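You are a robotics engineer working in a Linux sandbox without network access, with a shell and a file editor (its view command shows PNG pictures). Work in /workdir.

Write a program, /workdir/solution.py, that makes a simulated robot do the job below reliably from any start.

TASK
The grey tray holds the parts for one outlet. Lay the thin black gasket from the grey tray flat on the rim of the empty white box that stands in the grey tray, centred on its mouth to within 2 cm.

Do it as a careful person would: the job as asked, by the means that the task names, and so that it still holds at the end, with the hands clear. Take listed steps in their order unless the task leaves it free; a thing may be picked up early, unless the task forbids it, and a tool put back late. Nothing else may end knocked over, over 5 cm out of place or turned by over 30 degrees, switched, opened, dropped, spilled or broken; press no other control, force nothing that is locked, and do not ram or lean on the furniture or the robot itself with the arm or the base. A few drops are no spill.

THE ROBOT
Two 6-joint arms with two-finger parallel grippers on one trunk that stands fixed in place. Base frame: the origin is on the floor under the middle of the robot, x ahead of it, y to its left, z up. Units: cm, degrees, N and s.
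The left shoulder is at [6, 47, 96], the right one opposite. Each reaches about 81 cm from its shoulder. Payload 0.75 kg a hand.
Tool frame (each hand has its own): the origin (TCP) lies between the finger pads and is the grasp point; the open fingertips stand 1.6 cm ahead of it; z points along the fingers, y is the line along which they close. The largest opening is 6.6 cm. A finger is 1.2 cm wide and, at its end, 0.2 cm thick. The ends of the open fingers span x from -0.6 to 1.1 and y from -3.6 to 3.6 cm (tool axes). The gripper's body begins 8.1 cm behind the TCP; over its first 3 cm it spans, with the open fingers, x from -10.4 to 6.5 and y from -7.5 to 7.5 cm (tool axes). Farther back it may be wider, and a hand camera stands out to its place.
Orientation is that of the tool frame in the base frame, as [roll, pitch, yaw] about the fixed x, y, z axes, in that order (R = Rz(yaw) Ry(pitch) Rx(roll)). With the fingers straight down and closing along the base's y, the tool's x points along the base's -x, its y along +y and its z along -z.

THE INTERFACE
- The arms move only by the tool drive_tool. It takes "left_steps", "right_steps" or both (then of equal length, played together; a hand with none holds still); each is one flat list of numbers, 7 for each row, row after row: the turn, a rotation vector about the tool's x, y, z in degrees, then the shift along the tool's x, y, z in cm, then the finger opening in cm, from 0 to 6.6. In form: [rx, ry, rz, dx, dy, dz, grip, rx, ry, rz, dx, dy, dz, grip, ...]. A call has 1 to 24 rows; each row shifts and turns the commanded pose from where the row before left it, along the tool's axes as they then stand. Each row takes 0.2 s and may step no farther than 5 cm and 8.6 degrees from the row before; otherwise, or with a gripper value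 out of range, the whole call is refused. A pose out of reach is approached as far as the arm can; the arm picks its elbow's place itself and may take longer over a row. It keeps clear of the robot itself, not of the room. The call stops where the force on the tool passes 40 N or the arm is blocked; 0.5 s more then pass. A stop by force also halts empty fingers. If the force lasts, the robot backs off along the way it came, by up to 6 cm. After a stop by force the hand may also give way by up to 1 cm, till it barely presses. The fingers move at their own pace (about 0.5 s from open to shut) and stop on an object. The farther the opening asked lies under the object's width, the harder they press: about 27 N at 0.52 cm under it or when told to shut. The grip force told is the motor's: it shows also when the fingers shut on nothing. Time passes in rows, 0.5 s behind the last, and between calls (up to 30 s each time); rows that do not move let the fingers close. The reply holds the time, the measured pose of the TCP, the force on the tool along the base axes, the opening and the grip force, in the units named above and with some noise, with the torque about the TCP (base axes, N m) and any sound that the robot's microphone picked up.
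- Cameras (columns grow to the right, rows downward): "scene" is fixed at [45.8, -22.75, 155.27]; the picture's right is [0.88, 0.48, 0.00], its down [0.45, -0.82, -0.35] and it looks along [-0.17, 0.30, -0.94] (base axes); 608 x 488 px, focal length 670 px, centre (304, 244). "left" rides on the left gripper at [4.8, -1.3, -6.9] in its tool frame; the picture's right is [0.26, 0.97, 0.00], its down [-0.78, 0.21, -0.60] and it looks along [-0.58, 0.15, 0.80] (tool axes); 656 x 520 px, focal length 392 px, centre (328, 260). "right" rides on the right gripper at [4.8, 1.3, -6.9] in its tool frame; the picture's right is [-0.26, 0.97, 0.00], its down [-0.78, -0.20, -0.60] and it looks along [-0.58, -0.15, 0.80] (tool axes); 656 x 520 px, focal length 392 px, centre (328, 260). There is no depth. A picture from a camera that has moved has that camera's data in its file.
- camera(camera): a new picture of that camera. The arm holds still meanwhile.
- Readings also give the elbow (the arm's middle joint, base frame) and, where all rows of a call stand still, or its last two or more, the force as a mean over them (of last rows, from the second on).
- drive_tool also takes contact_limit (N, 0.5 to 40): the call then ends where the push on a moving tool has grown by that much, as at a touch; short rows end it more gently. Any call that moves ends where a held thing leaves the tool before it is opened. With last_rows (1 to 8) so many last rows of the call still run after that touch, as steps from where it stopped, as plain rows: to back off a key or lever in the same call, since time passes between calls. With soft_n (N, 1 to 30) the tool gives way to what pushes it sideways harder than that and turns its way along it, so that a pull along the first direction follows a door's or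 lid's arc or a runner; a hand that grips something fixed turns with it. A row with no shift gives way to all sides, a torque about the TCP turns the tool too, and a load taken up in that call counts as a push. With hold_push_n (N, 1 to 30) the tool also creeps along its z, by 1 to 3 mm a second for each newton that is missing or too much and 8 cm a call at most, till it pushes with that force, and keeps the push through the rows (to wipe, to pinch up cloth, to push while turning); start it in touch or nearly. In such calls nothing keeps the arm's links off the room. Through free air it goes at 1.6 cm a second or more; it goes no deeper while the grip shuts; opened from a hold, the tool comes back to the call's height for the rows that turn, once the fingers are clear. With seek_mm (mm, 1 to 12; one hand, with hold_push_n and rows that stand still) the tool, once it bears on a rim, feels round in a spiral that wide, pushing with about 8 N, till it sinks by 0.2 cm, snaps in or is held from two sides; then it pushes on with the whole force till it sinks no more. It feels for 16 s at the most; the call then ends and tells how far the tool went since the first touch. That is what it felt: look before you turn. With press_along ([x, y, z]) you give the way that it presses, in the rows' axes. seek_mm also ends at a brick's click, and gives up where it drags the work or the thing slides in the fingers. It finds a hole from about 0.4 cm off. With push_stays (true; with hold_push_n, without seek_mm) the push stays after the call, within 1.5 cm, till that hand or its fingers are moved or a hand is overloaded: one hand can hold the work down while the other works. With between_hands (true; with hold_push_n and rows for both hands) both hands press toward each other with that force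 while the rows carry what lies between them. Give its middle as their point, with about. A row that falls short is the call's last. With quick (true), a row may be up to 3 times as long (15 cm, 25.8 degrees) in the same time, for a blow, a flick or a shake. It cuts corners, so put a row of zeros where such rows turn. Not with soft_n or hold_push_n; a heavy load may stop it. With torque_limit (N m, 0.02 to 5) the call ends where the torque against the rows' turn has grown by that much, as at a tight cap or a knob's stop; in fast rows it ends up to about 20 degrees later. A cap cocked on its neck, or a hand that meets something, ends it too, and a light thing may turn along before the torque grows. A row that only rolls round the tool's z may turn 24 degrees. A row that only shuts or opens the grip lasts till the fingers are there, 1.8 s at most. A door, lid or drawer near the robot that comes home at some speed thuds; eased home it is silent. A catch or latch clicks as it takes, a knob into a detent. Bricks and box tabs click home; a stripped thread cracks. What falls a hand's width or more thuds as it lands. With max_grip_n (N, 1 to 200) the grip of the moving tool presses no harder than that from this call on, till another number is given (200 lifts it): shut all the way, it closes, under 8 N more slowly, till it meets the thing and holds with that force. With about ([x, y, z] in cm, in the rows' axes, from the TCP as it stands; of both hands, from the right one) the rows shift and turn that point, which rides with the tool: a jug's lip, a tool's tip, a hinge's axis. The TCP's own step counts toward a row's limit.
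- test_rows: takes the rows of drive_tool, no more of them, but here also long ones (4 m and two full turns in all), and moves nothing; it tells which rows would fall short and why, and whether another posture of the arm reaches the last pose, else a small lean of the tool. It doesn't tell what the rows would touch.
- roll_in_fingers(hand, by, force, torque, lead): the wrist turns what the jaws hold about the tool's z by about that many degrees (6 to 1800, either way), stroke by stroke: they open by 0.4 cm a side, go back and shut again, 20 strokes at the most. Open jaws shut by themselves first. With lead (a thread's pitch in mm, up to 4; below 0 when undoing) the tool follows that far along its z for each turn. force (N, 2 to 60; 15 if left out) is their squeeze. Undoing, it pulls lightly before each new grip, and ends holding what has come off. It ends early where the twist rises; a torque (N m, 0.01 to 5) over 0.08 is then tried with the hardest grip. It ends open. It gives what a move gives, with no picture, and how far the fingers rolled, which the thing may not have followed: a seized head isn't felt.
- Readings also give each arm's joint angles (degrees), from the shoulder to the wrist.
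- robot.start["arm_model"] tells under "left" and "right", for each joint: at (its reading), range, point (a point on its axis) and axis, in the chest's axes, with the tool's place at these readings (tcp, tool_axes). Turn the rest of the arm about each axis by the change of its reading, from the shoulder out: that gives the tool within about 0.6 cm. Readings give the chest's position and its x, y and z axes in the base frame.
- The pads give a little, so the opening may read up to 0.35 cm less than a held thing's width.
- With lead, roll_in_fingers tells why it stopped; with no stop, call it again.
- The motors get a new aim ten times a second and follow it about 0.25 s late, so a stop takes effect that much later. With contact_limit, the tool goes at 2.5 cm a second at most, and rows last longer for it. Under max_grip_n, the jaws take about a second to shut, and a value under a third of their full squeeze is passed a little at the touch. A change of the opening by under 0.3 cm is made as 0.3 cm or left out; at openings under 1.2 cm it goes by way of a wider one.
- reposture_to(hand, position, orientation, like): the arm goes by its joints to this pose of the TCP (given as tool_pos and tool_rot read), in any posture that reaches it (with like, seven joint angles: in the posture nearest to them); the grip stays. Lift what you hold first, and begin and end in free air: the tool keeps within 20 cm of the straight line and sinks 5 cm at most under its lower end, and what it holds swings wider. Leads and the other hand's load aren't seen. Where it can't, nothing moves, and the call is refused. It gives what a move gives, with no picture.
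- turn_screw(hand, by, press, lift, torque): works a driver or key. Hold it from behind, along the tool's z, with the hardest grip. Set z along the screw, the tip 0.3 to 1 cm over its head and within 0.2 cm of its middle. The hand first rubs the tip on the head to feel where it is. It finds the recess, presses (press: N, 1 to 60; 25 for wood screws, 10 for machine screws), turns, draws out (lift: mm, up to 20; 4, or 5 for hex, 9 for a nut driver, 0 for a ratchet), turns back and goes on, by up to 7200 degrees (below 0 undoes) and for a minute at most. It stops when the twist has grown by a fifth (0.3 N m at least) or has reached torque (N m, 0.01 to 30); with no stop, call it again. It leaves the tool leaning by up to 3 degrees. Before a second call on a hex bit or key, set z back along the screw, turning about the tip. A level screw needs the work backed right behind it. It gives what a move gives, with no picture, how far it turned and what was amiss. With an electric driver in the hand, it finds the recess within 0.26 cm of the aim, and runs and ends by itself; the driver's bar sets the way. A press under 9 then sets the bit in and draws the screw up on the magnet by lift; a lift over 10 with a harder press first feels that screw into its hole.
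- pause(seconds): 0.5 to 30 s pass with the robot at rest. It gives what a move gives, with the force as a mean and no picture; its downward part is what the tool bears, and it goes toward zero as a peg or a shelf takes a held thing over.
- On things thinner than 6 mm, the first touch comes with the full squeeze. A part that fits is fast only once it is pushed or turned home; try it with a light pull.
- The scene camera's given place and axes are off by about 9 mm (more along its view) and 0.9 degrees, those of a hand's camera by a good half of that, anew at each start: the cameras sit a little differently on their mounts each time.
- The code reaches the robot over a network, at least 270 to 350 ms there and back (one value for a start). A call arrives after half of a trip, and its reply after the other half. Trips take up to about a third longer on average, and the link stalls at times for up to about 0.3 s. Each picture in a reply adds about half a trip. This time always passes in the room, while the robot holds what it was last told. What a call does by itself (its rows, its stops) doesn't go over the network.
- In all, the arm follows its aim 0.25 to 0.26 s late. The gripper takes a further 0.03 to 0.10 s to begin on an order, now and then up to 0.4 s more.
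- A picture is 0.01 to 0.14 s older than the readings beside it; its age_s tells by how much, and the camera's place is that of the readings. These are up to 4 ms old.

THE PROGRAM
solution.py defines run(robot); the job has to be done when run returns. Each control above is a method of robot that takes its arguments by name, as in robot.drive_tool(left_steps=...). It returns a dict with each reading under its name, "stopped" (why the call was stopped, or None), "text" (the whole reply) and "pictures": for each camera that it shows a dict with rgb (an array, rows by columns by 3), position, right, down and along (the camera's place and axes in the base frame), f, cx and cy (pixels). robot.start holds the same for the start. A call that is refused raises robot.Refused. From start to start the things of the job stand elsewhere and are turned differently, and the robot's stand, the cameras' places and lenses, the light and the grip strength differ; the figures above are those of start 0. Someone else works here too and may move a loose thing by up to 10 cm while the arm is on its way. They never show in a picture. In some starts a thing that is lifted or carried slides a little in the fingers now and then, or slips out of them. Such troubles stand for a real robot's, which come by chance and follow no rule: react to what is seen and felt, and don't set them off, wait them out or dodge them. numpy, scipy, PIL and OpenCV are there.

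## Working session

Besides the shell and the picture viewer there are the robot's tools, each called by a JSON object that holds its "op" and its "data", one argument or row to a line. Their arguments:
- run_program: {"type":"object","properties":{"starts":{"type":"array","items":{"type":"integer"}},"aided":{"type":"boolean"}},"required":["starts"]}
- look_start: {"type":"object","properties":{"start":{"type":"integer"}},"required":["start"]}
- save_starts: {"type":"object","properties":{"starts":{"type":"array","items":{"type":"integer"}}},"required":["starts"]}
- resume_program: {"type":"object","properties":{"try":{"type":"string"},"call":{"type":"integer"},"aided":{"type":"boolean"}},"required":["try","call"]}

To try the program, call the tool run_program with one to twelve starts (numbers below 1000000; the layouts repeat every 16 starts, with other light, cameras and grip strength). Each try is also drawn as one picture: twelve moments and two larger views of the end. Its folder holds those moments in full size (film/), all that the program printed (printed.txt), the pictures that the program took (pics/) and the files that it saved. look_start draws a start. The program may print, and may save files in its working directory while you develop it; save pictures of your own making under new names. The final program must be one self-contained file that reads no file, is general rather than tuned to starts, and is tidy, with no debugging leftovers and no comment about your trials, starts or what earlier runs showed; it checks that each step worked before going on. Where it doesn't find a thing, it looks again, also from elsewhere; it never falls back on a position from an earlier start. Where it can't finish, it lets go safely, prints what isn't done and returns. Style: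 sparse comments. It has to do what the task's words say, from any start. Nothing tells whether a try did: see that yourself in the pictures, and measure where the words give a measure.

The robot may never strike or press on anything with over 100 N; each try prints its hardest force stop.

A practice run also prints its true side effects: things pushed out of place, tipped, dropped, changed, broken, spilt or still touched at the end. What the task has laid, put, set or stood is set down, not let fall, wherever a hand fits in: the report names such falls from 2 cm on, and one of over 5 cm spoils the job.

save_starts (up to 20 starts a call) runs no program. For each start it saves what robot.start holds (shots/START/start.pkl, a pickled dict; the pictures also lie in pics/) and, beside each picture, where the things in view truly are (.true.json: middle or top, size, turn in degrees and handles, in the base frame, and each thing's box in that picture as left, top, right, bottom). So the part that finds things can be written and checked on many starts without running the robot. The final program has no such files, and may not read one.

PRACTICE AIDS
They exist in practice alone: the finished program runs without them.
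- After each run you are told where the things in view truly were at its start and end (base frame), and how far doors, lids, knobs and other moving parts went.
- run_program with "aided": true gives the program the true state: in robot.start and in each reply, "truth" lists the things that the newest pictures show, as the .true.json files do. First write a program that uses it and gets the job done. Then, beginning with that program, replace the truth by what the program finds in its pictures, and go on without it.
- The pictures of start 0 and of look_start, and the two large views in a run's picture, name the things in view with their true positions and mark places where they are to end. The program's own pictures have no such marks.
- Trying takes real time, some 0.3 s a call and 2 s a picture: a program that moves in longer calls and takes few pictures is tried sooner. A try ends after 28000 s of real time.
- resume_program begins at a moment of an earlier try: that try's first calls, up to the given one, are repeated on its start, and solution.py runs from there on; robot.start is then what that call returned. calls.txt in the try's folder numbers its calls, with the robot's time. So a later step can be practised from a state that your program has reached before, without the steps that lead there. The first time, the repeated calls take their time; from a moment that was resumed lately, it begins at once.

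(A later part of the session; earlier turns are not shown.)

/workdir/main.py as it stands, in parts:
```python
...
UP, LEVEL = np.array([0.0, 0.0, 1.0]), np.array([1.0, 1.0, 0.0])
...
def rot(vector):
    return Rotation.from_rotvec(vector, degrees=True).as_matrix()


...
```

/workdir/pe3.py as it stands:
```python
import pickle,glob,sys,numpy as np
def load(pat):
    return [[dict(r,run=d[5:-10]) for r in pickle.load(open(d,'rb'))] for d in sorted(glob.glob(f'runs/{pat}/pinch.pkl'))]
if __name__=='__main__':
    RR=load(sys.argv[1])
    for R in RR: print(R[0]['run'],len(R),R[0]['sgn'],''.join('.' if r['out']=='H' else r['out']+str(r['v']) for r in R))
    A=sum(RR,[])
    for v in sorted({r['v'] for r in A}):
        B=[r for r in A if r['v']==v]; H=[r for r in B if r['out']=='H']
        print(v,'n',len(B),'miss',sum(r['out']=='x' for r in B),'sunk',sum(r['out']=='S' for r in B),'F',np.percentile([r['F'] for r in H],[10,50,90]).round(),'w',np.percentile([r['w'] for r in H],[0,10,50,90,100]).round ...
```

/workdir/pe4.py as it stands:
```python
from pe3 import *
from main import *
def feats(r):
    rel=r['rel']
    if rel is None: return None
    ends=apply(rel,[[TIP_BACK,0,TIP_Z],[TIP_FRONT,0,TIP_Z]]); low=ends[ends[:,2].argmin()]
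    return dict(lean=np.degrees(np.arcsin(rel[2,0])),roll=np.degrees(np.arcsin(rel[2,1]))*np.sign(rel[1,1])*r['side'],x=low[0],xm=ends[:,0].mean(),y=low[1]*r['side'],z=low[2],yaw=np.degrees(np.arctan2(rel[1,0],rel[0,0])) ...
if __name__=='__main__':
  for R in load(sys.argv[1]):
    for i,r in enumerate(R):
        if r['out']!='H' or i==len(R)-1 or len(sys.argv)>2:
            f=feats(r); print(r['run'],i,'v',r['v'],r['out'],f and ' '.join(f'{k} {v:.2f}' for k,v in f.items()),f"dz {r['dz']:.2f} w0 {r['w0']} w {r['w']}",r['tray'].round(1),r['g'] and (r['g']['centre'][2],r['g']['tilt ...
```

{"op": "run_program", "data": {
  "starts": [2,3,4,6,7,16,30,31],
  "aided": true
}}

```text
start 2: the program ran to its end; ended at 2137 s after 795 calls; force stops 0; side effects: parts tray was pushed out of place; gasket doesn't lie flat; picture: runs/014_start2/film.png
truly, at the start (base frame, cm): gasket middle [42.7, -5.6, 78.4], turned -96.0 degrees; socket box rim top [43.7, 0.8, 82.5], turned 166.0 degrees; cable gland middle [35.1, 2.2, 79.2], turned 125.0 degrees; socket box middle [43.7, 0.8, 80.4], turned 166.0 degrees; screw middle [35.5, -4.3, 78.5], turned 158.0 degrees; screw middle [34.5, -5.5, 78.5], turned -87.0 degrees; socket lid middle [42.4, -12.8, 81.8], turned to -0.0 degrees (shut 0.0, open 115.0); grey parts tray middle [39.0, -5.6, 78.7], turned -90.0 degrees; screw middle [36.5, -6.6, 78.5], turned -2.0 degrees; lidded socket middle [42.6, -12.8, 80.1], turned -90.0 degrees; screw middle [34.3, -9.9, 78.5], turned 88.0 degrees; cross-head screwdriver middle [57.0, 18.4, 79.2], turned -96.0 degrees; gasket carton front flap middle [67.8, 12.3, 85.8], turned to 8.0 degrees (shut -90.0, open 8.0); socket lid middle [60.1, 31.2, 80.5],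 turned to -0.0 degrees (shut 0.0, open 115.0); gasket middle [60.0, 32.4, 80.5], turned -99.0 degrees; gasket carton right flap middle [71.5, 5.1, 85.5], turned to 0.0 degrees (shut -90.0, open 0.0)
truly, at the end (base frame, cm): gasket middle [43.4, -4.4, 78.5], turned -99.0 degrees; socket box rim top [45.6, 2.2, 82.8], turned 150.0 degrees; socket lid middle [38.4, -11.3, 82.1], turned to -0.0 degrees (shut 0.0, open 115.0); grey parts tray middle [42.6, -1.9, 78.9], turned -104.0 degrees; lidded socket middle [38.7, -11.4, 80.4], turned -85.0 degrees; socket box middle [45.7, 2.2, 80.7], turned 150.0 degrees; screw middle [37.8, 0.3, 78.6], turned -176.0 degrees; screw middle [37.2, 0.1, 78.6], turned -113.0 degrees; screw middle [36.5, -0.2, 78.6], turned -98.0 degrees; screw middle [34.2, -3.6, 78.5], turned 180.0 degrees; cable gland middle [38.5, 6.2, 79.3], turned 28.0 degrees; cross-head screwdriver middle [57.0, 18.4, 79.2], turned -96.0 degrees; socket with one screw standing middle [60.0, 34.5, 80.5], turned -100.0 degrees; lidded socket middle [59.9, 32.9, 80.5], turned -105.0 degrees; gasket middle [60.0, 32.4, 80.5], turned -99.0 degrees; socket lid middle [60.1, 31.2, 80.5], turned to -0.0 degrees (shut 0.0, open 115.0)
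truly, parts that move: socket lid turns from 0 (shut) to 115 (open) degrees: -0 at the start, -0 to -0 on the way, -0 at the end; gasket carton front flap turns from -90 (shut) to 8 (open) degrees: 8 at the start, 8 to 8 on the way, 8 at the end; socket lid turns from 0 (shut) to 115 (open) degrees: -0 at the start, -0 to -0 on the way, -0 at the end; gasket carton right flap turns from -90 (shut) to 0 (open) degrees: 0 at the start, 0 to 0 on the way, 0 at the end; screw carton front flap turns from -90 (shut) to 5 (open) degrees: 5 at the start, 5 to 5 on the way, 5 at the end; gland carton front flap turns from -90 (shut) to 11 (open) degrees: 11 at the start, 11 to 11 on the way, 11 at the end; socket lid turns from 0 (shut) to 115 (open) degrees: -0 at the start, -0 to -0 on the way, -0 at the end; socket lid turns from 0 (shut) to 115 (open) degrees: -0 at the start, -0 to -0 on the way, -0 at the end
Done: the gasket lies flat on the rim of the box.

start 3: the program ran to its end; ended at 3841 s after 1402 calls; force stops 0; side effects: socket tipped; picture: runs/014_start3/film.png
truly, at the start (base frame, cm): gasket middle [47.7, -5.6, 78.4], turned -96.0 degrees; socket box rim top [46.0, 0.7, 82.5], turned -102.0 degrees; cable gland middle [40.1, 2.2, 79.2], turned 125.0 degrees; socket box middle [46.0, 0.7, 80.4], turned -102.0 degrees; screw middle [39.3, -9.9, 78.5], turned 88.0 degrees; socket lid middle [47.4, -12.8, 81.8], turned to -0.0 degrees (shut 0.0, open 115.0); screw middle [39.5, -5.5, 78.5], turned -87.0 degrees; screw middle [40.5, -4.3, 78.5], turned 158.0 degrees; lidded socket middle [47.6, -12.8, 80.1], turned -90.0 degrees; screw middle [41.5, -6.6, 78.5], turned -2.0 degrees; grey parts tray middle [44.0, -5.6,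 78.7], turned -90.0 degrees; cross-head screwdriver middle [62.0, 18.4, 79.2], turned -96.0 degrees; screw middle [63.1, 32.1, 82.4], turned 91.0 degrees; socket lid middle [65.1, 31.2, 80.5], turned to -0.0 degrees (shut 0.0, open 115.0); gasket middle [65.0, 32.4, 80.5], turned -99.0 degrees; lidded socket middle [64.9, 32.9, 80.5], turned -105.0 degrees
truly, at the end (base frame, cm): gasket middle [48.2, -5.0, 78.4], turned -94.0 degrees; socket box rim top [47.7, 1.7, 82.5], turned -112.0 degrees; socket lid middle [44.7, -11.4, 81.2], turned to -0.0 degrees (shut 0.0, open 115.0); lidded socket middle [44.5, -12.9, 80.3], turned -9.0 degrees; grey parts tray middle [48.1, -3.4, 78.7], turned -100.0 degrees; socket box middle [47.7, 1.7, 80.4], turned -112.0 degrees; screw middle [40.7, -3.7, 78.5], turned -1.0 degrees; screw middle [41.9, -1.6, 78.5], turned -27.0 degrees; screw middle [43.8, -0.5, 78.5], turned -2.0 degrees; cable gland middle [42.9, 4.2, 79.2], turned 99.0 degrees; cross-head screwdriver middle [61.9, 18.5, 79.2], turned -87.0 degrees; screw middle [63.1, 32.1, 82.4], turned 91.0 degrees; gasket carton front flap middle [72.8, 12.3, 85.8], turned to 8.0 degrees (shut -90.0, open 8.0); gasket carton right flap middle [76.5, 5.1, 85.5], turned to 0.0 degrees (shut -90.0, open 0.0); socket with one screw standing middle [65.0, 34.5, 80.5], turned -100.0 degrees; lidded socket middle [64.9, 32.9, 80.5], turned -105.0 degrees
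truly, parts that move: socket lid turns from 0 (shut) to 115 (open) degrees: -0 at the start, -0 to -0 on the way, -0 at the end; socket lid turns from 0 (shut) to 115 (open) degrees: -0 at the start, -0 to -0 on the way, -0 at the end; socket lid turns from 0 (shut) to 115 (open) degrees: -0 at the start, -0 to -0 on the way, -0 at the end; gasket carton front flap turns from -90 (shut) to 8 (open) degrees: 8 at the start, 8 to 8 on the way, 8 at the end; gasket carton right flap turns from -90 (shut) to 0 (open) degrees: 0 at the start, 0 to 0 on the way, 0 at the end; socket lid turns from 0 (shut) to 115 (open) degrees: -0 at the start, -0 to -0 on the way, -0 at the end; socket lid turns from 0 (shut) to 115 (open) degrees: -0 at the start, -0 to -0 on the way, -0 at the end; socket lid turns from 0 (shut) to 115 (open) degrees: -0 at the start, -0 to -0 on the way, -0 at the end
Done: the gasket lies flat on the rim of the box.

start 4: the program ran to its end; ended at 711 s after 319 calls; force stops 0; side effects: none; picture: runs/014_start4/film.png
truly, at the start (base frame, cm): gasket middle [47.7, -10.6, 78.4], turned -96.0 degrees; socket box rim top [46.2, -3.4, 82.5], turned 22.0 degrees; socket lid middle [47.4, -17.8, 81.8], turned to -0.0 degrees (shut 0.0, open 115.0); screw middle [39.3, -14.9, 78.5], turned 88.0 degrees; lidded socket middle [47.6, -17.8, 80.1], turned -90.0 degrees; screw middle [41.5, -11.6, 78.5], turned -2.0 degrees; screw middle [39.5, -10.5, 78.5], turned -87.0 degrees; screw middle [40.5, -9.3, 78.5], turned 158.0 degrees; grey parts tray middle [44.0, -10.6, 78.7], turned -90.0 degrees; cable gland middle [40.1, -2.8, 79.2], turned 125.0 degrees; socket box middle [46.2, -3.4, 80.4], turned 22.0 degrees; cross-head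 screwdriver middle [62.0, 13.4, 79.2], turned -96.0 degrees; socket lid middle [65.1, 26.2, 80.5], turned to -0.0 degrees (shut 0.0, open 115.0); gasket middle [65.0, 27.4, 80.5], turned -99.0 degrees; lidded socket middle [64.9, 27.9, 80.5], turned -105.0 degrees; socket with one screw standing middle [65.0, 29.5, 80.5], turned -100.0 degrees
truly, at the end (base frame, cm): gasket middle [48.5, -10.5, 78.3], turned -97.0 degrees; socket box rim top [47.4, -3.2, 82.6], turned 15.0 degrees; socket lid middle [46.5, -17.3, 81.9], turned to -0.0 degrees (shut 0.0, open 115.0); grey parts tray middle [45.5, -9.5, 78.8], turned -96.0 degrees; lidded socket middle [46.7, -17.3, 80.2], turned -97.0 degrees; screw middle [40.9, -9.9, 78.6], turned -44.0 degrees; socket box middle [47.4, -3.2, 80.5], turned 15.0 degrees; screw middle [40.2, -9.3, 78.6], turned 123.0 degrees; screw middle [40.2, -8.1, 78.5], turned 39.0 degrees; cable gland middle [41.2, -1.5, 79.2], turned 76.0 degrees; cross-head screwdriver middle [62.0, 13.4, 79.2], turned -96.0 degrees; gasket carton front flap middle [72.8, 7.3, 85.8], turned to 8.0 degrees (shut -90.0, open 8.0); gasket carton right flap middle [76.5, 0.1, 85.5], turned to 0.0 degrees (shut -90.0, open 0.0); socket with one screw standing middle [65.0, 29.5, 80.5], turned -100.0 degrees; lidded socket middle [64.9, 27.9, 80.5], turned -105.0 degrees; gasket middle [65.0, 27.4, 80.5], turned -99.0 degrees
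truly, parts that move: socket lid turns from 0 (shut) to 115 (open) degrees: -0 at the start, -0 to -0 on the way, -0 at the end; socket lid turns from 0 (shut) to 115 (open) degrees: -0 at the start, -0 to -0 on the way, -0 at the end; screw carton front flap turns from -90 (shut) to 5 (open) degrees: 5 at the start, 5 to 5 on the way, 5 at the end; socket lid turns from 0 (shut) to 115 (open) degrees: -0 at the start, -0 to -0 on the way, -0 at the end; gasket carton front flap turns from -90 (shut) to 8 (open) degrees: 8 at the start, 8 to 8 on the way, 8 at the end; gasket carton right flap turns from -90 (shut) to 0 (open) degrees: 0 at the start, 0 to 0 on the way, 0 at the end; socket lid turns from 0 (shut) to 115 (open) degrees: -0 at the start, -0 to -0 on the way, -0 at the end
Done: the gasket lies flat on the rim of the box.

start 6: the program ran to its end; ended at 1876 s after 676 calls; force stops 0; side effects: parts tray was pushed out of place; gasket doesn't lie flat; picture: runs/014_start6/film.png
truly, at the start (base frame, cm): gasket middle [42.7, -10.6, 78.4], turned -96.0 degrees; socket box rim top [40.5, -3.5, 82.5], turned -180.0 degrees; socket lid middle [42.4, -17.8, 81.8], turned to -0.0 degrees (shut 0.0, open 115.0); lidded socket middle [42.6, -17.8, 80.1], turned -90.0 degrees; grey parts tray middle [39.0, -10.6, 78.7], turned -90.0 degrees; cable gland middle [35.1, -2.8, 79.2], turned 125.0 degrees; socket box middle [40.5, -3.5, 80.4], turned -180.0 degrees; cross-head screwdriver middle [57.0, 13.4, 79.2], turned -96.0 degrees; parts scale tare button middle [53.9, -62.0, 79.9], slid to -0.0 (shut 0.0, open 0.2); screw middle [74.6, -25.9, 82.6], turned -90.0 degrees; parts scale middle [62.5, -56.5, 78.9], turned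 -90.0 degrees; screw middle [74.6, -22.1, 82.6], turned -90.0 degrees; socket lid middle [76.4, -33.5, 83.5], turned to -0.0 degrees (shut 0.0, open 115.0); gasket carton front flap middle [67.8, 7.3, 85.8], turned to 8.0 degrees (shut -90.0, open 8.0); gasket middle [76.5, -33.5, 82.3], turned -90.0 degrees; cable gland middle [73.8, -42.5, 79.7], turned -90.0 degrees
truly, at the end (base frame, cm): gasket middle [41.5, -10.6, 78.5], turned -92.0 degrees; socket box rim top [44.5, -2.8, 82.6], turned 170.0 degrees; socket lid middle [40.3, -18.7, 82.3], turned to -0.0 degrees (shut 0.0, open 115.0); screw middle [38.1, -8.7, 78.8], turned -97.0 degrees; screw middle [36.2, -11.7, 78.8], turned 177.0 degrees; screw middle [38.0, -8.3, 78.7], turned -112.0 degrees; screw middle [38.1, -7.2, 78.7], turned 150.0 degrees; lidded socket middle [40.5, -18.6, 80.6], turned -49.0 degrees; grey parts tray middle [44.3, -9.2, 78.9], turned -97.0 degrees; socket box middle [44.5, -2.8, 80.5], turned 170.0 degrees; cable gland middle [38.5, -1.9, 79.3], turned -170.0 degrees; cross-head screwdriver middle [56.8, 13.5, 79.2], turned -61.0 degrees; socket with one screw standing middle [60.0, 29.5, 80.5], turned -100.0 degrees; lidded socket middle [59.9, 27.9, 80.5], turned -105.0 degrees; gasket middle [59.9, 27.4, 80.5], turned -99.0 degrees; screw carton front flap middle [68.5, 40.3, 85.8], turned to 5.0 degrees (shut -90.0, open 5.0)
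truly, parts that move: socket lid turns from 0 (shut) to 115 (open) degrees: -0 at the start, -0 to -0 on the way, -0 at the end; parts scale tare button slides from 0 (shut) to 2 (open) mm: -0 at the start, -0 to -0 on the way, -0 at the end; socket lid turns from 0 (shut) to 115 (open) degrees: -0 at the start, -0 to -0 on the way, -0 at the end; gasket carton front flap turns from -90 (shut) to 8 (open) degrees: 8 at the start, 8 to 8 on the way, 8 at the end; socket lid turns from 0 (shut) to 115 (open) degrees: -0 at the start, -0 to -0 on the way, -0 at the end; screw carton front flap turns from -90 (shut) to 5 (open) degrees: 5 at the start, 5 to 5 on the way, 5 at the end; gland carton front flap turns from -90 (shut) to 11 (open) degrees: 11 at the start, 11 to 11 on the way, 11 at the end; socket carton front flap turns from -90 (shut) to 54 (open) degrees: 54 at the start, 54 to 54 on the way, 54 at the end
Done: the gasket lies flat on the rim of the box.

start 7: the program ran to its end; ended at 1054 s after 478 calls; force stops 1, the hardest at 40 N; side effects: parts tray was pushed out of place; picture: runs/014_start7/film.png
truly, at the start (base frame, cm): gasket middle [42.7, -0.6, 78.4], turned -96.0 degrees; socket box rim top [43.1, 6.9, 82.5], turned -151.0 degrees; socket lid middle [42.4, -7.8, 81.8], turned to -0.0 degrees (shut 0.0, open 115.0); lidded socket middle [42.6, -7.8, 80.1], turned -90.0 degrees; screw middle [34.3, -4.9, 78.5], turned 88.0 degrees; cable gland middle [35.1, 7.2, 79.2], turned 125.0 degrees; screw middle [36.5, -1.6, 78.5], turned -2.0 degrees; socket box middle [43.1, 6.9, 80.4], turned -151.0 degrees; screw middle [34.5, -0.5, 78.5], turned -87.0 degrees; screw middle [35.5, 0.7, 78.5], turned 158.0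 degrees; grey parts tray middle [39.0, -0.6, 78.7], turned -90.0 degrees; cross-head screwdriver middle [57.0, 23.4, 79.2], turned -96.0 degrees; socket lid middle [60.1, 36.2, 80.5], turned to -0.0 degrees (shut 0.0, open 115.0); gasket carton front flap middle [67.8, 17.3, 85.8], turned to 8.0 degrees (shut -90.0, open 8.0); gasket middle [60.0, 37.4, 80.5], turned -99.0 degrees; lidded socket middle [59.9, 37.9, 80.5], turned -105.0 degrees
truly, at the end (base frame, cm): gasket middle [43.4, -1.2, 78.3], turned -97.0 degrees; socket box rim top [43.7, 6.2, 82.5], turned 179.0 degrees; screw middle [39.0, -1.8, 78.6], turned 98.0 degrees; screw middle [39.5, -3.7, 78.7], turned 101.0 degrees; socket box middle [43.7, 6.2, 80.4], turned 179.0 degrees; screw middle [39.0, -4.5, 78.7], turned 54.0 degrees; cable gland middle [39.9, 5.7, 79.2], turned -158.0 degrees; grey parts tray middle [46.3, -2.5, 78.8], turned -86.0 degrees; screw middle [40.4, -6.5, 78.7], turned 141.0 degrees; socket lid middle [48.3, -8.7, 82.0], turned to -0.0 degrees (shut 0.0, open 115.0); lidded socket middle [48.5, -8.7, 80.3], turned -85.0 degrees; cross-head screwdriver middle [57.0, 23.4, 79.2], turned -96.0 degrees; gasket carton front flap middle [67.8, 17.3, 85.8], turned to 8.0 degrees (shut -90.0, open 8.0); parts scale tare button middle [53.9, -52.0, 79.9], slid to -0.0 (shut 0.0, open 0.2); gasket carton right flap middle [71.5, 10.1, 85.5], turned to 0.0 degrees (shut -90.0, open 0.0); parts scale middle [62.5, -46.5, 78.9], turned -90.0 degrees
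truly, parts that move: socket lid turns from 0 (shut) to 115 (open) degrees: -0 at the start, -0 to -0 on the way, -0 at the end; socket lid turns from 0 (shut) to 115 (open) degrees: -0 at the start, -0 to -0 on the way, -0 at the end; gasket carton front flap turns from -90 (shut) to 8 (open) degrees: 8 at the start, 8 to 8 on the way, 8 at the end; parts scale tare button slides from 0 (shut) to 2 (open) mm: -0 at the start, -0 to -0 on the way, -0 at the end; socket lid turns from 0 (shut) to 115 (open) degrees: -0 at the start, -0 to -0 on the way, -0 at the end; gasket carton right flap turns from -90 (shut) to 0 (open) degrees: 0 at the start, 0 to 0 on the way, 0 at the end
Done: the gasket lies flat on the rim of the box.

start 16: the program ran to its end; ended at 813 s after 384 calls; force stops 0; side effects: parts tray was pushed out of place; picture: runs/014_start16/film.png
truly, at the start (base frame, cm): gasket middle [47.7, -5.6, 78.4], turned -96.0 degrees; socket box rim top [46.4, 1.4, 82.5], turned -49.0 degrees; cable gland middle [40.1, 2.2, 79.2], turned 125.0 degrees; socket box middle [46.4, 1.4, 80.4], turned -49.0 degrees; socket lid middle [47.4, -12.8, 81.8], turned to -0.0 degrees (shut 0.0, open 115.0); screw middle [39.3, -9.9, 78.5], turned 88.0 degrees; screw middle [39.5, -5.5, 78.5], turned -87.0 degrees; screw middle [40.5, -4.3, 78.5], turned 158.0 degrees; screw middle [41.5, -6.6, 78.5], turned -2.0 degrees; lidded socket middle [47.6, -12.8, 80.1], turned -90.0 degrees; grey parts tray middle [44.0, -5.6, 78.7], turned -90.0 degrees; cross-head screwdriver middle [62.0, 18.4, 79.2], turned -96.0 degrees; gasket carton front flap middle [72.8, 12.3, 85.8], turned to 8.0 degrees (shut -90.0, open 8.0); socket lid middle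 [65.1, 31.2, 80.5], turned to -0.0 degrees (shut 0.0, open 115.0); gasket middle [65.0, 32.4, 80.5], turned -99.0 degrees; lidded socket middle [64.9, 32.9, 80.5], turned -105.0 degrees
truly, at the end (base frame, cm): gasket middle [50.3, -2.4, 78.4], turned -91.0 degrees; socket box rim top [50.0, 5.4, 82.5], turned -47.0 degrees; socket lid middle [51.5, -8.7, 81.8], turned to -0.0 degrees (shut 0.0, open 115.0); lidded socket middle [51.7, -8.7, 80.1], turned -88.0 degrees; screw middle [45.1, -2.7, 78.5], turned 158.0 degrees; screw middle [43.1, -5.9, 78.5], turned -55.0 degrees; grey parts tray middle [48.3, -1.6, 78.7], turned -88.0 degrees; screw middle [43.5, -1.4, 78.5], turned -75.0 degrees; screw middle [44.2, -0.5, 78.5], turned 12.0 degrees; socket box middle [50.0, 5.4, 80.4], turned -47.0 degrees; cable gland middle [43.7, 6.0, 79.2], turned 125.0 degrees; cross-head screwdriver middle [62.0, 18.4, 79.2], turned -96.0 degrees; gasket carton right flap middle [76.5, 5.1, 85.5], turned to 0.0 degrees (shut -90.0, open 0.0); gasket carton front flap middle [72.8, 12.3, 85.8], turned to 8.0 degrees (shut -90.0, open 8.0); socket with one screw standing middle [65.0, 34.5, 80.5], turned -100.0 degrees; lidded socket middle [64.9, 32.9, 80.5], turned -105.0 degrees
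truly, parts that move: socket lid turns from 0 (shut) to 115 (open) degrees: -0 at the start, -0 to -0 on the way, -0 at the end; gasket carton front flap turns from -90 (shut) to 8 (open) degrees: 8 at the start, 8 to 8 on the way, 8 at the end; socket lid turns from 0 (shut) to 115 (open) degrees: -0 at the start, -0 to -0 on the way, -0 at the end; screw carton front flap turns from -90 (shut) to 5 (open) degrees: 5 at the start, 5 to 5 on the way, 5 at the end; socket lid turns from 0 (shut) to 115 (open) degrees: -0 at the start, -0 to -0 on the way, -0 at the end; gasket carton right flap turns from -90 (shut) to 0 (open) degrees: 0 at the start, 0 to 0 on the way, 0 at the end
Done: the gasket lies flat on the rim of the box.

start 30: the program ran to its end; ended at 46 s after 16 calls; force stops 0; side effects: none; picture: runs/014_start30/film.png
truly, at the start (base frame, cm): gasket middle [42.7, -0.6, 78.4], turned -96.0 degrees; socket box rim top [44.0, 7.6, 82.5], turned 99.0 degrees; socket box middle [44.0, 7.6, 80.4], turned 99.0 degrees; cable gland middle [35.1, 7.2, 79.2], turned 125.0 degrees; screw middle [34.3, -4.9, 78.5], turned 88.0 degrees; socket lid middle [42.4, -7.8, 81.8], turned to -0.0 degrees (shut 0.0, open 115.0); screw middle [34.5, -0.5, 78.5], turned -87.0 degrees; screw middle [36.5, -1.6, 78.5], turned -2.0 degrees; screw middle [35.5, 0.7, 78.5], turned 158.0 degrees; lidded socket middle [42.6, -7.8, 80.1], turned -90.0 degrees; grey parts tray middle [39.0, -0.6, 78.7], turned -90.0 degrees; cross-head screwdriver middle [57.0, 23.4, 79.2], turned -96.0 degrees; gasket carton front flap middle [67.8, 17.3, 85.8], turned to 8.0 degrees (shut -90.0, open 8.0); socket lid middle [60.1, 36.2, 80.5], turned to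 -0.0 degrees (shut 0.0, open 115.0); gasket middle [59.9, 37.4, 80.5], turned -99.0 degrees; lidded socket middle [59.9, 37.9, 80.5], turned -105.0 degrees
truly, at the end (base frame, cm): gasket middle [43.1, -0.9, 78.3], turned -99.0 degrees; socket lid middle [42.6, -8.0, 82.0], turned to -0.0 degrees (shut 0.0, open 115.0); grey parts tray middle [39.4, -0.7, 78.8], turned -90.0 degrees; lidded socket middle [42.8, -7.9, 80.3], turned -90.0 degrees; screw middle [35.2, -1.0, 78.6], turned 112.0 degrees; screw middle [35.0, 0.2, 78.6], turned -142.0 degrees; screw middle [34.9, -0.6, 78.6], turned -76.0 degrees; socket box middle [44.1, 7.5, 80.6], turned 99.0 degrees; screw middle [34.8, -5.0, 78.6], turned -34.0 degrees; cable gland middle [35.5, 7.1, 79.3], turned 74.0 degrees; cross-head screwdriver middle [57.0, 23.4, 79.2], turned -96.0 degrees; parts scale tare button middle [53.9, -52.0, 79.9], slid to -0.0 (shut 0.0, open 0.2); gasket carton front flap middle [67.8, 17.3, 85.8], turned to 8.0 degrees (shut -90.0, open 8.0); parts scale middle [62.5, -46.5, 78.9], turned -90.0 degrees; gasket carton middle [72.5, 16.7, 80.7], turned -98.0 degrees; socket lid middle [76.4, -14.0, 83.5], turned to -0.0 degrees (shut 0.0, open 115.0)
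truly, parts that move: socket lid turns from 0 (shut) to 115 (open) degrees: -0 at the start, -0 to -0 on the way, -0 at the end; gasket carton front flap turns from -90 (shut) to 8 (open) degrees: 8 at the start, 8 to 8 on the way, 8 at the end; socket lid turns from 0 (shut) to 115 (open) degrees: -0 at the start, -0 to -0 on the way, -0 at the end; socket lid turns from 0 (shut) to 115 (open) degrees: -0 at the start, -0 to -0 on the way, -0 at the end; gasket carton right flap turns from -90 (shut) to 0 (open) degrees: 0 at the start, 0 to 0 on the way, 0 at the end; socket box carton front flap turns from -90 (shut) to 58 (open) degrees: 58.5 at the start, 58.5 to 58.5 on the way, 58.5 at the end; socket lid turns from 0 (shut) to 115 (open) degrees: -0 at the start, -0 to -0 on the way, -0 at the end; socket lid turns from 0 (shut) to 115 (open) degrees: -0 at the start, -0 to -0 on the way, -0 at the end
Done: the gasket lies flat on the rim of the box.

start 31: the program ran to its end; ended at 3642 s after 1440 calls; force stops 0; side effects: parts tray was pushed out of place; box was pushed out of place; socket was pushed out of place; picture: runs/014_start31/film.png
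truly, at the start (base frame, cm): gasket middle [47.7, -5.6, 78.4], turned -96.0 degrees; socket box rim top [46.9, 2.8, 82.5], turned 159.0 degrees; cable gland middle [40.1, 2.2, 79.2], turned 125.0 degrees; socket lid middle [47.4, -12.8, 81.8], turned to -0.0 degrees (shut 0.0, open 115.0); screw middle [39.3, -9.9, 78.5], turned 88.0 degrees; screw middle [39.5, -5.5, 78.5], turned -87.0 degrees; socket box middle [46.9, 2.8, 80.4], turned 159.0 degrees; screw middle [41.5, -6.6, 78.5], turned -2.0 degrees; lidded socket middle [47.6, -12.8, 80.1], turned -90.0 degrees; screw middle [40.5, -4.3, 78.5], turned 158.0 degrees; grey parts tray middle [44.0, -5.6, 78.7], turned -90.0 degrees; cross-head screwdriver middle [62.0, 18.4, 79.2], turned -96.0 degrees; gasket carton front flap middle [72.8, 12.3, 85.8], turned to 8.0 degrees (shut -90.0, open 8.0); socket lid middle [65.1, 31.2, 80.5], turned to -0.0 degrees (shut 0.0, open 115.0); gasket middle [65.0, 32.4, 80.5], turned -99.0 degrees; lidded socket middle [64.9, 32.9, 80.5], turned -105.0 degrees
truly, at the end (base frame, cm): gasket middle [48.3, -5.4, 78.4], turned -98.0 degrees; socket box rim top [47.8, 3.3, 82.5], turned 127.0 degrees; socket lid middle [38.7, -7.8, 81.9], turned to -0.0 degrees (shut 0.0, open 115.0); lidded socket middle [38.9, -7.9, 80.2], turned -104.0 degrees; grey parts tray middle [47.4, -1.1, 78.7], turned -119.0 degrees; socket box middle [47.8, 3.3, 80.4], turned 127.0 degrees; screw middle [38.5, -1.9, 78.5], turned -93.0 degrees; screw middle [40.1, 1.3, 78.5], turned 91.0 degrees; screw middle [40.7, 2.2, 78.5], turned -139.0 degrees; screw middle [41.1, 2.7, 78.5], turned 160.0 degrees; cable gland middle [46.0, 7.4, 79.2], turned -6.0 degrees; cross-head screwdriver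 middle [61.9, 18.9, 79.2], turned -86.0 degrees; gasket carton right flap middle [76.5, 5.1, 85.5], turned to 0.0 degrees (shut -90.0, open 0.0); gasket carton front flap middle [72.8, 12.3, 85.8], turned to 8.0 degrees (shut -90.0, open 8.0); socket with one screw standing middle [65.0, 34.5, 80.5], turned -100.0 degrees; lidded socket middle [64.9, 32.9, 80.5], turned -105.0 degrees
truly, parts that move: socket lid turns from 0 (shut) to 115 (open) degrees: -0 at the start, -0 to -0 on the way, -0 at the end; gasket carton front flap turns from -90 (shut) to 8 (open) degrees: 8 at the start, 8 to 8 on the way, 8 at the end; socket lid turns from 0 (shut) to 115 (open) degrees: -0 at the start, -0 to -0 on the way, -0 at the end; screw carton front flap turns from -90 (shut) to 5 (open) degrees: 5 at the start, 5 to 5 on the way, 5 at the end; socket lid turns from 0 (shut) to 115 (open) degrees: -0 at the start, -0 to -0 on the way, -0 at the end; gasket carton right flap turns from -90 (shut) to 0 (open) degrees: 0 at the start, 0 to 0 on the way, 0 at the end
Done: the gasket lies flat on the rim of the box.
```

```bash
cd /workdir; cat > pe6.py <<'E'
from pe4 import *
from collections import Counter
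RR=load(sys.argv[1])
for R in RR:
    print(R[0]['run'],dict(Counter(r['out'] for r in R)),'extra presses',sum(r['n']>1 for r in R))
    for i,r in enumerate(R):
        if r['out'] not in('H','aside','lost'):
            f=feats(r); print('    ',i,'v',r['v'],r['out'],'n',r['n'],' '.join(f'{k} {v:.2f}' for k,v in f.items() if k!='xm'),f"dz {r['dz']:.2f} w {r['w0']} {r['w']}",r['tray'].round(1))
A=sum(RR,[])
for v in sorted({r['v'] for r in A}): print(v,dict(Counter(r['out'] for r in A if r['v']==v)),'tray',np.percentile([np.hypot(*r['tray'][:2]) for r in A if r['v']==v and r['out']=='H'],[50,90,100]).round(2))
E
python pe6.py '014_*'
```

```text
014_start16 {'H': 9, 'lost': 2} extra presses 1
014_start2 {'H': 49, 'aside': 7, 'S': 1} extra presses 2
     56 v 0 S n 1 lean 18.66 roll 0.59 x -0.05 y -0.05 z 0.04 yaw 0.14 dz 0.04 w 0.25 0.25 [0.4 0.  1. ]
014_start3 {'H': 78, 'aside': 28, 'x': 3} extra presses 12
     38 v 2 x n 1 lean 27.52 roll 0.22 x -0.10 y -0.08 z 0.06 yaw -0.04 dz 0.02 w 0.29 0.0 [-0.1  0.   0. ]
     47 v 3 x n 1 lean 27.63 roll 0.24 x 0.16 y -0.17 z 0.06 yaw 0.05 dz 0.03 w 0.35 0.1 [0.  0.2 0. ]
     89 v 1 x n 1 lean 18.81 roll 0.30 x -0.27 y 0.02 z 0.06 yaw 0.26 dz 0.13 w 0.19 0.19 [0.5 0.2 0. ]
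014_start30 {'S': 1} extra presses 0
     0 v 0 S n 1 lean 15.64 roll 0.40 x 0.01 y 0.07 z -0.01 yaw -0.49 dz 0.25 w 0.0 0.0 [ 0.4 -0.1  0.1]
014_start31 {'H': 96, 'aside': 13, 'x': 1} extra presses 11
     68 v 0 x n 1 lean 24.06 roll 1.06 x -0.10 y -0.20 z 0.05 yaw 0.27 dz 0.05 w 0.0 0.0 [0.7 0.4 0. ]
014_start4 {'H': 28, 'S': 1} extra presses 3
     28 v 0 S n 1 lean 15.22 roll 0.03 x -0.11 y -0.10 z 0.03 yaw -0.17 dz 0.05 w 0.3 0.0 [0.4 0.2 0.1]
014_start6 {'H': 37, 'aside': 5, 'x': 2, 'S': 1} extra presses 1
     9 v 1 x n 1 lean 15.52 roll 0.56 x -0.07 y 0.29 z -0.01 yaw -0.23 dz 0.04 w 0.35 0.09 [0.7 0.1 0. ]
     42 v 2 x n 1 lean 27.62 roll 0.19 x -0.17 y -0.07 z 0.03 yaw 0.09 dz 0.06 w 0.29 0.0 [0.1 0.2 0. ]
     44 v 0 S n 1 lean 15.84 roll 0.48 x -0.15 y 0.03 z -0.01 yaw 0.15 dz 0.06 w 0.26 0.26 [ 0.5 -0.1  0.6]
014_start7 {'H': 42, 'x': 2, 'S': 1} extra presses 0
     30 v 2 x n 1 lean 27.15 roll -0.13 x -0.06 y -0.02 z 0.04 yaw 0.18 dz 0.03 w 0.43 0.43 [0. 0. 0.]
     31 v 3 x n 1 lean 27.58 roll 0.79 x -0.04 y 0.03 z 0.05 yaw -0.65 dz 0.07 w 0.43 0.43 [0.  0.1 0. ]
     44 v 0 S n 1 lean 15.68 roll 0.78 x -0.08 y 0.02 z 0.02 yaw -0.28 dz 0.09 w 0.27 0.0 [ 0.7 -0.2  0.1]
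0 {'H': 81, 'aside': 20, 'S': 5, 'x': 1} tray [0.45 0.73 1.25]
1 {'H': 89, 'lost': 1, 'aside': 9, 'x': 2} tray [0.32 0.63 1.12]
2 {'H': 85, 'x': 3, 'aside': 12} tray [0.36 0.67 1.5 ]
3 {'H': 84, 'lost': 1, 'aside': 12, 'x': 2} tray [0.42 0.77 1.17]
```

```bash
cd /workdir && cat > pe7.py <<'E'
import pickle,glob,sys,numpy as np
from main import *
from collections import defaultdict
for d in sorted(glob.glob(f'runs/{sys.argv[1]}/log.pkl')):
    L=pickle.load(open(d,'rb')); last=None; S=defaultdict(list); hand=None; seq=[]; first=[]
    for i,(n,k,r) in enumerate(L):
        if n=='drive_tool':
            hand='left' if 'left_steps' in k else 'right'; R=Rotation.from_euler('xyz',r[hand+'_tool_rot'],degrees=True).as_matrix(); seq.append(r[hand+'_tool_pos'][2]); w=r[hand+'_grip_width']; z=seq[-1]
        if n!='camera': continue
        f=lambda nm:([t for t in r['truth'] if t['name']==nm and t['centre'][0]<56]+[None])[0]
        t,so=f('grey parts tray'),f('lidded socket')
        if not t or not so: continue
        p=rot(-t['yaw']*UP)@(np.array(so['centre'])-t['centre']); y=so['yaw']-t['yaw']
        if last is not None and i<400:
            ph='recentre' if len(seq)>4 else 'lift' if w<1 else 'touch' if len(seq)==1 else 'hover'
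            m=np.linalg.norm(p-last[0]); S[ph,int(round(np.degrees(np.arcsin(R[2,0]))/3)*3)].append(m>.25 or abs(y-last[1])>2.5)
        last=p,y; seq=[]
    print(d[5:-8],' '.join(f'{k[0]}{k[1]}:{sum(v)}/{len(v)}' for k,v in sorted(S.items())))
E
python pe7.py '014_*'
```

```text
014_start16 hover-21:0/13 lift-24:0/4 lift-21:1/5 recentre-21:0/5 touch-24:0/25 touch-21:0/104
014_start2 hover15:0/6 hover24:0/2 lift15:1/7 lift18:0/5 lift24:0/9 lift27:0/5 recentre15:1/9 recentre24:4/11 touch15:0/19 touch24:0/20
014_start3 hover18:0/3 hover27:0/1 lift21:0/13 lift27:0/3 lift30:0/11 recentre18:2/10 recentre27:4/12 touch18:0/6 touch21:0/14 touch27:0/5 touch30:0/10
014_start30 lift18:0/1 touch18:0/3
014_start31 hover18:0/2 hover21:0/6 lift21:0/16 lift24:2/11 recentre18:2/13 recentre21:2/8 touch18:0/7 touch21:0/16 touch24:0/13
014_start4 hover12:0/3 hover15:0/6 hover24:0/6 hover27:0/4 lift15:0/15 lift27:0/14 recentre12:0/1 recentre15:0/4 recentre24:0/2 recentre27:0/2 touch-3:0/1 touch12:0/1 touch15:0/16 touch27:0/16
014_start6 hover15:0/2 hover18:0/1 hover27:0/2 hover30:0/2 lift15:0/7 lift18:2/6 lift27:0/1 lift30:1/10 recentre15:3/10 recentre27:0/9 touch0:0/1 touch15:0/20 touch18:0/1 touch27:0/16 touch30:1/3
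014_start7 hover15:0/12 hover27:0/15 lift15:1/20 lift27:0/18 recentre15:0/7 recentre27:0/3 touch15:0/22 touch27:0/18
```

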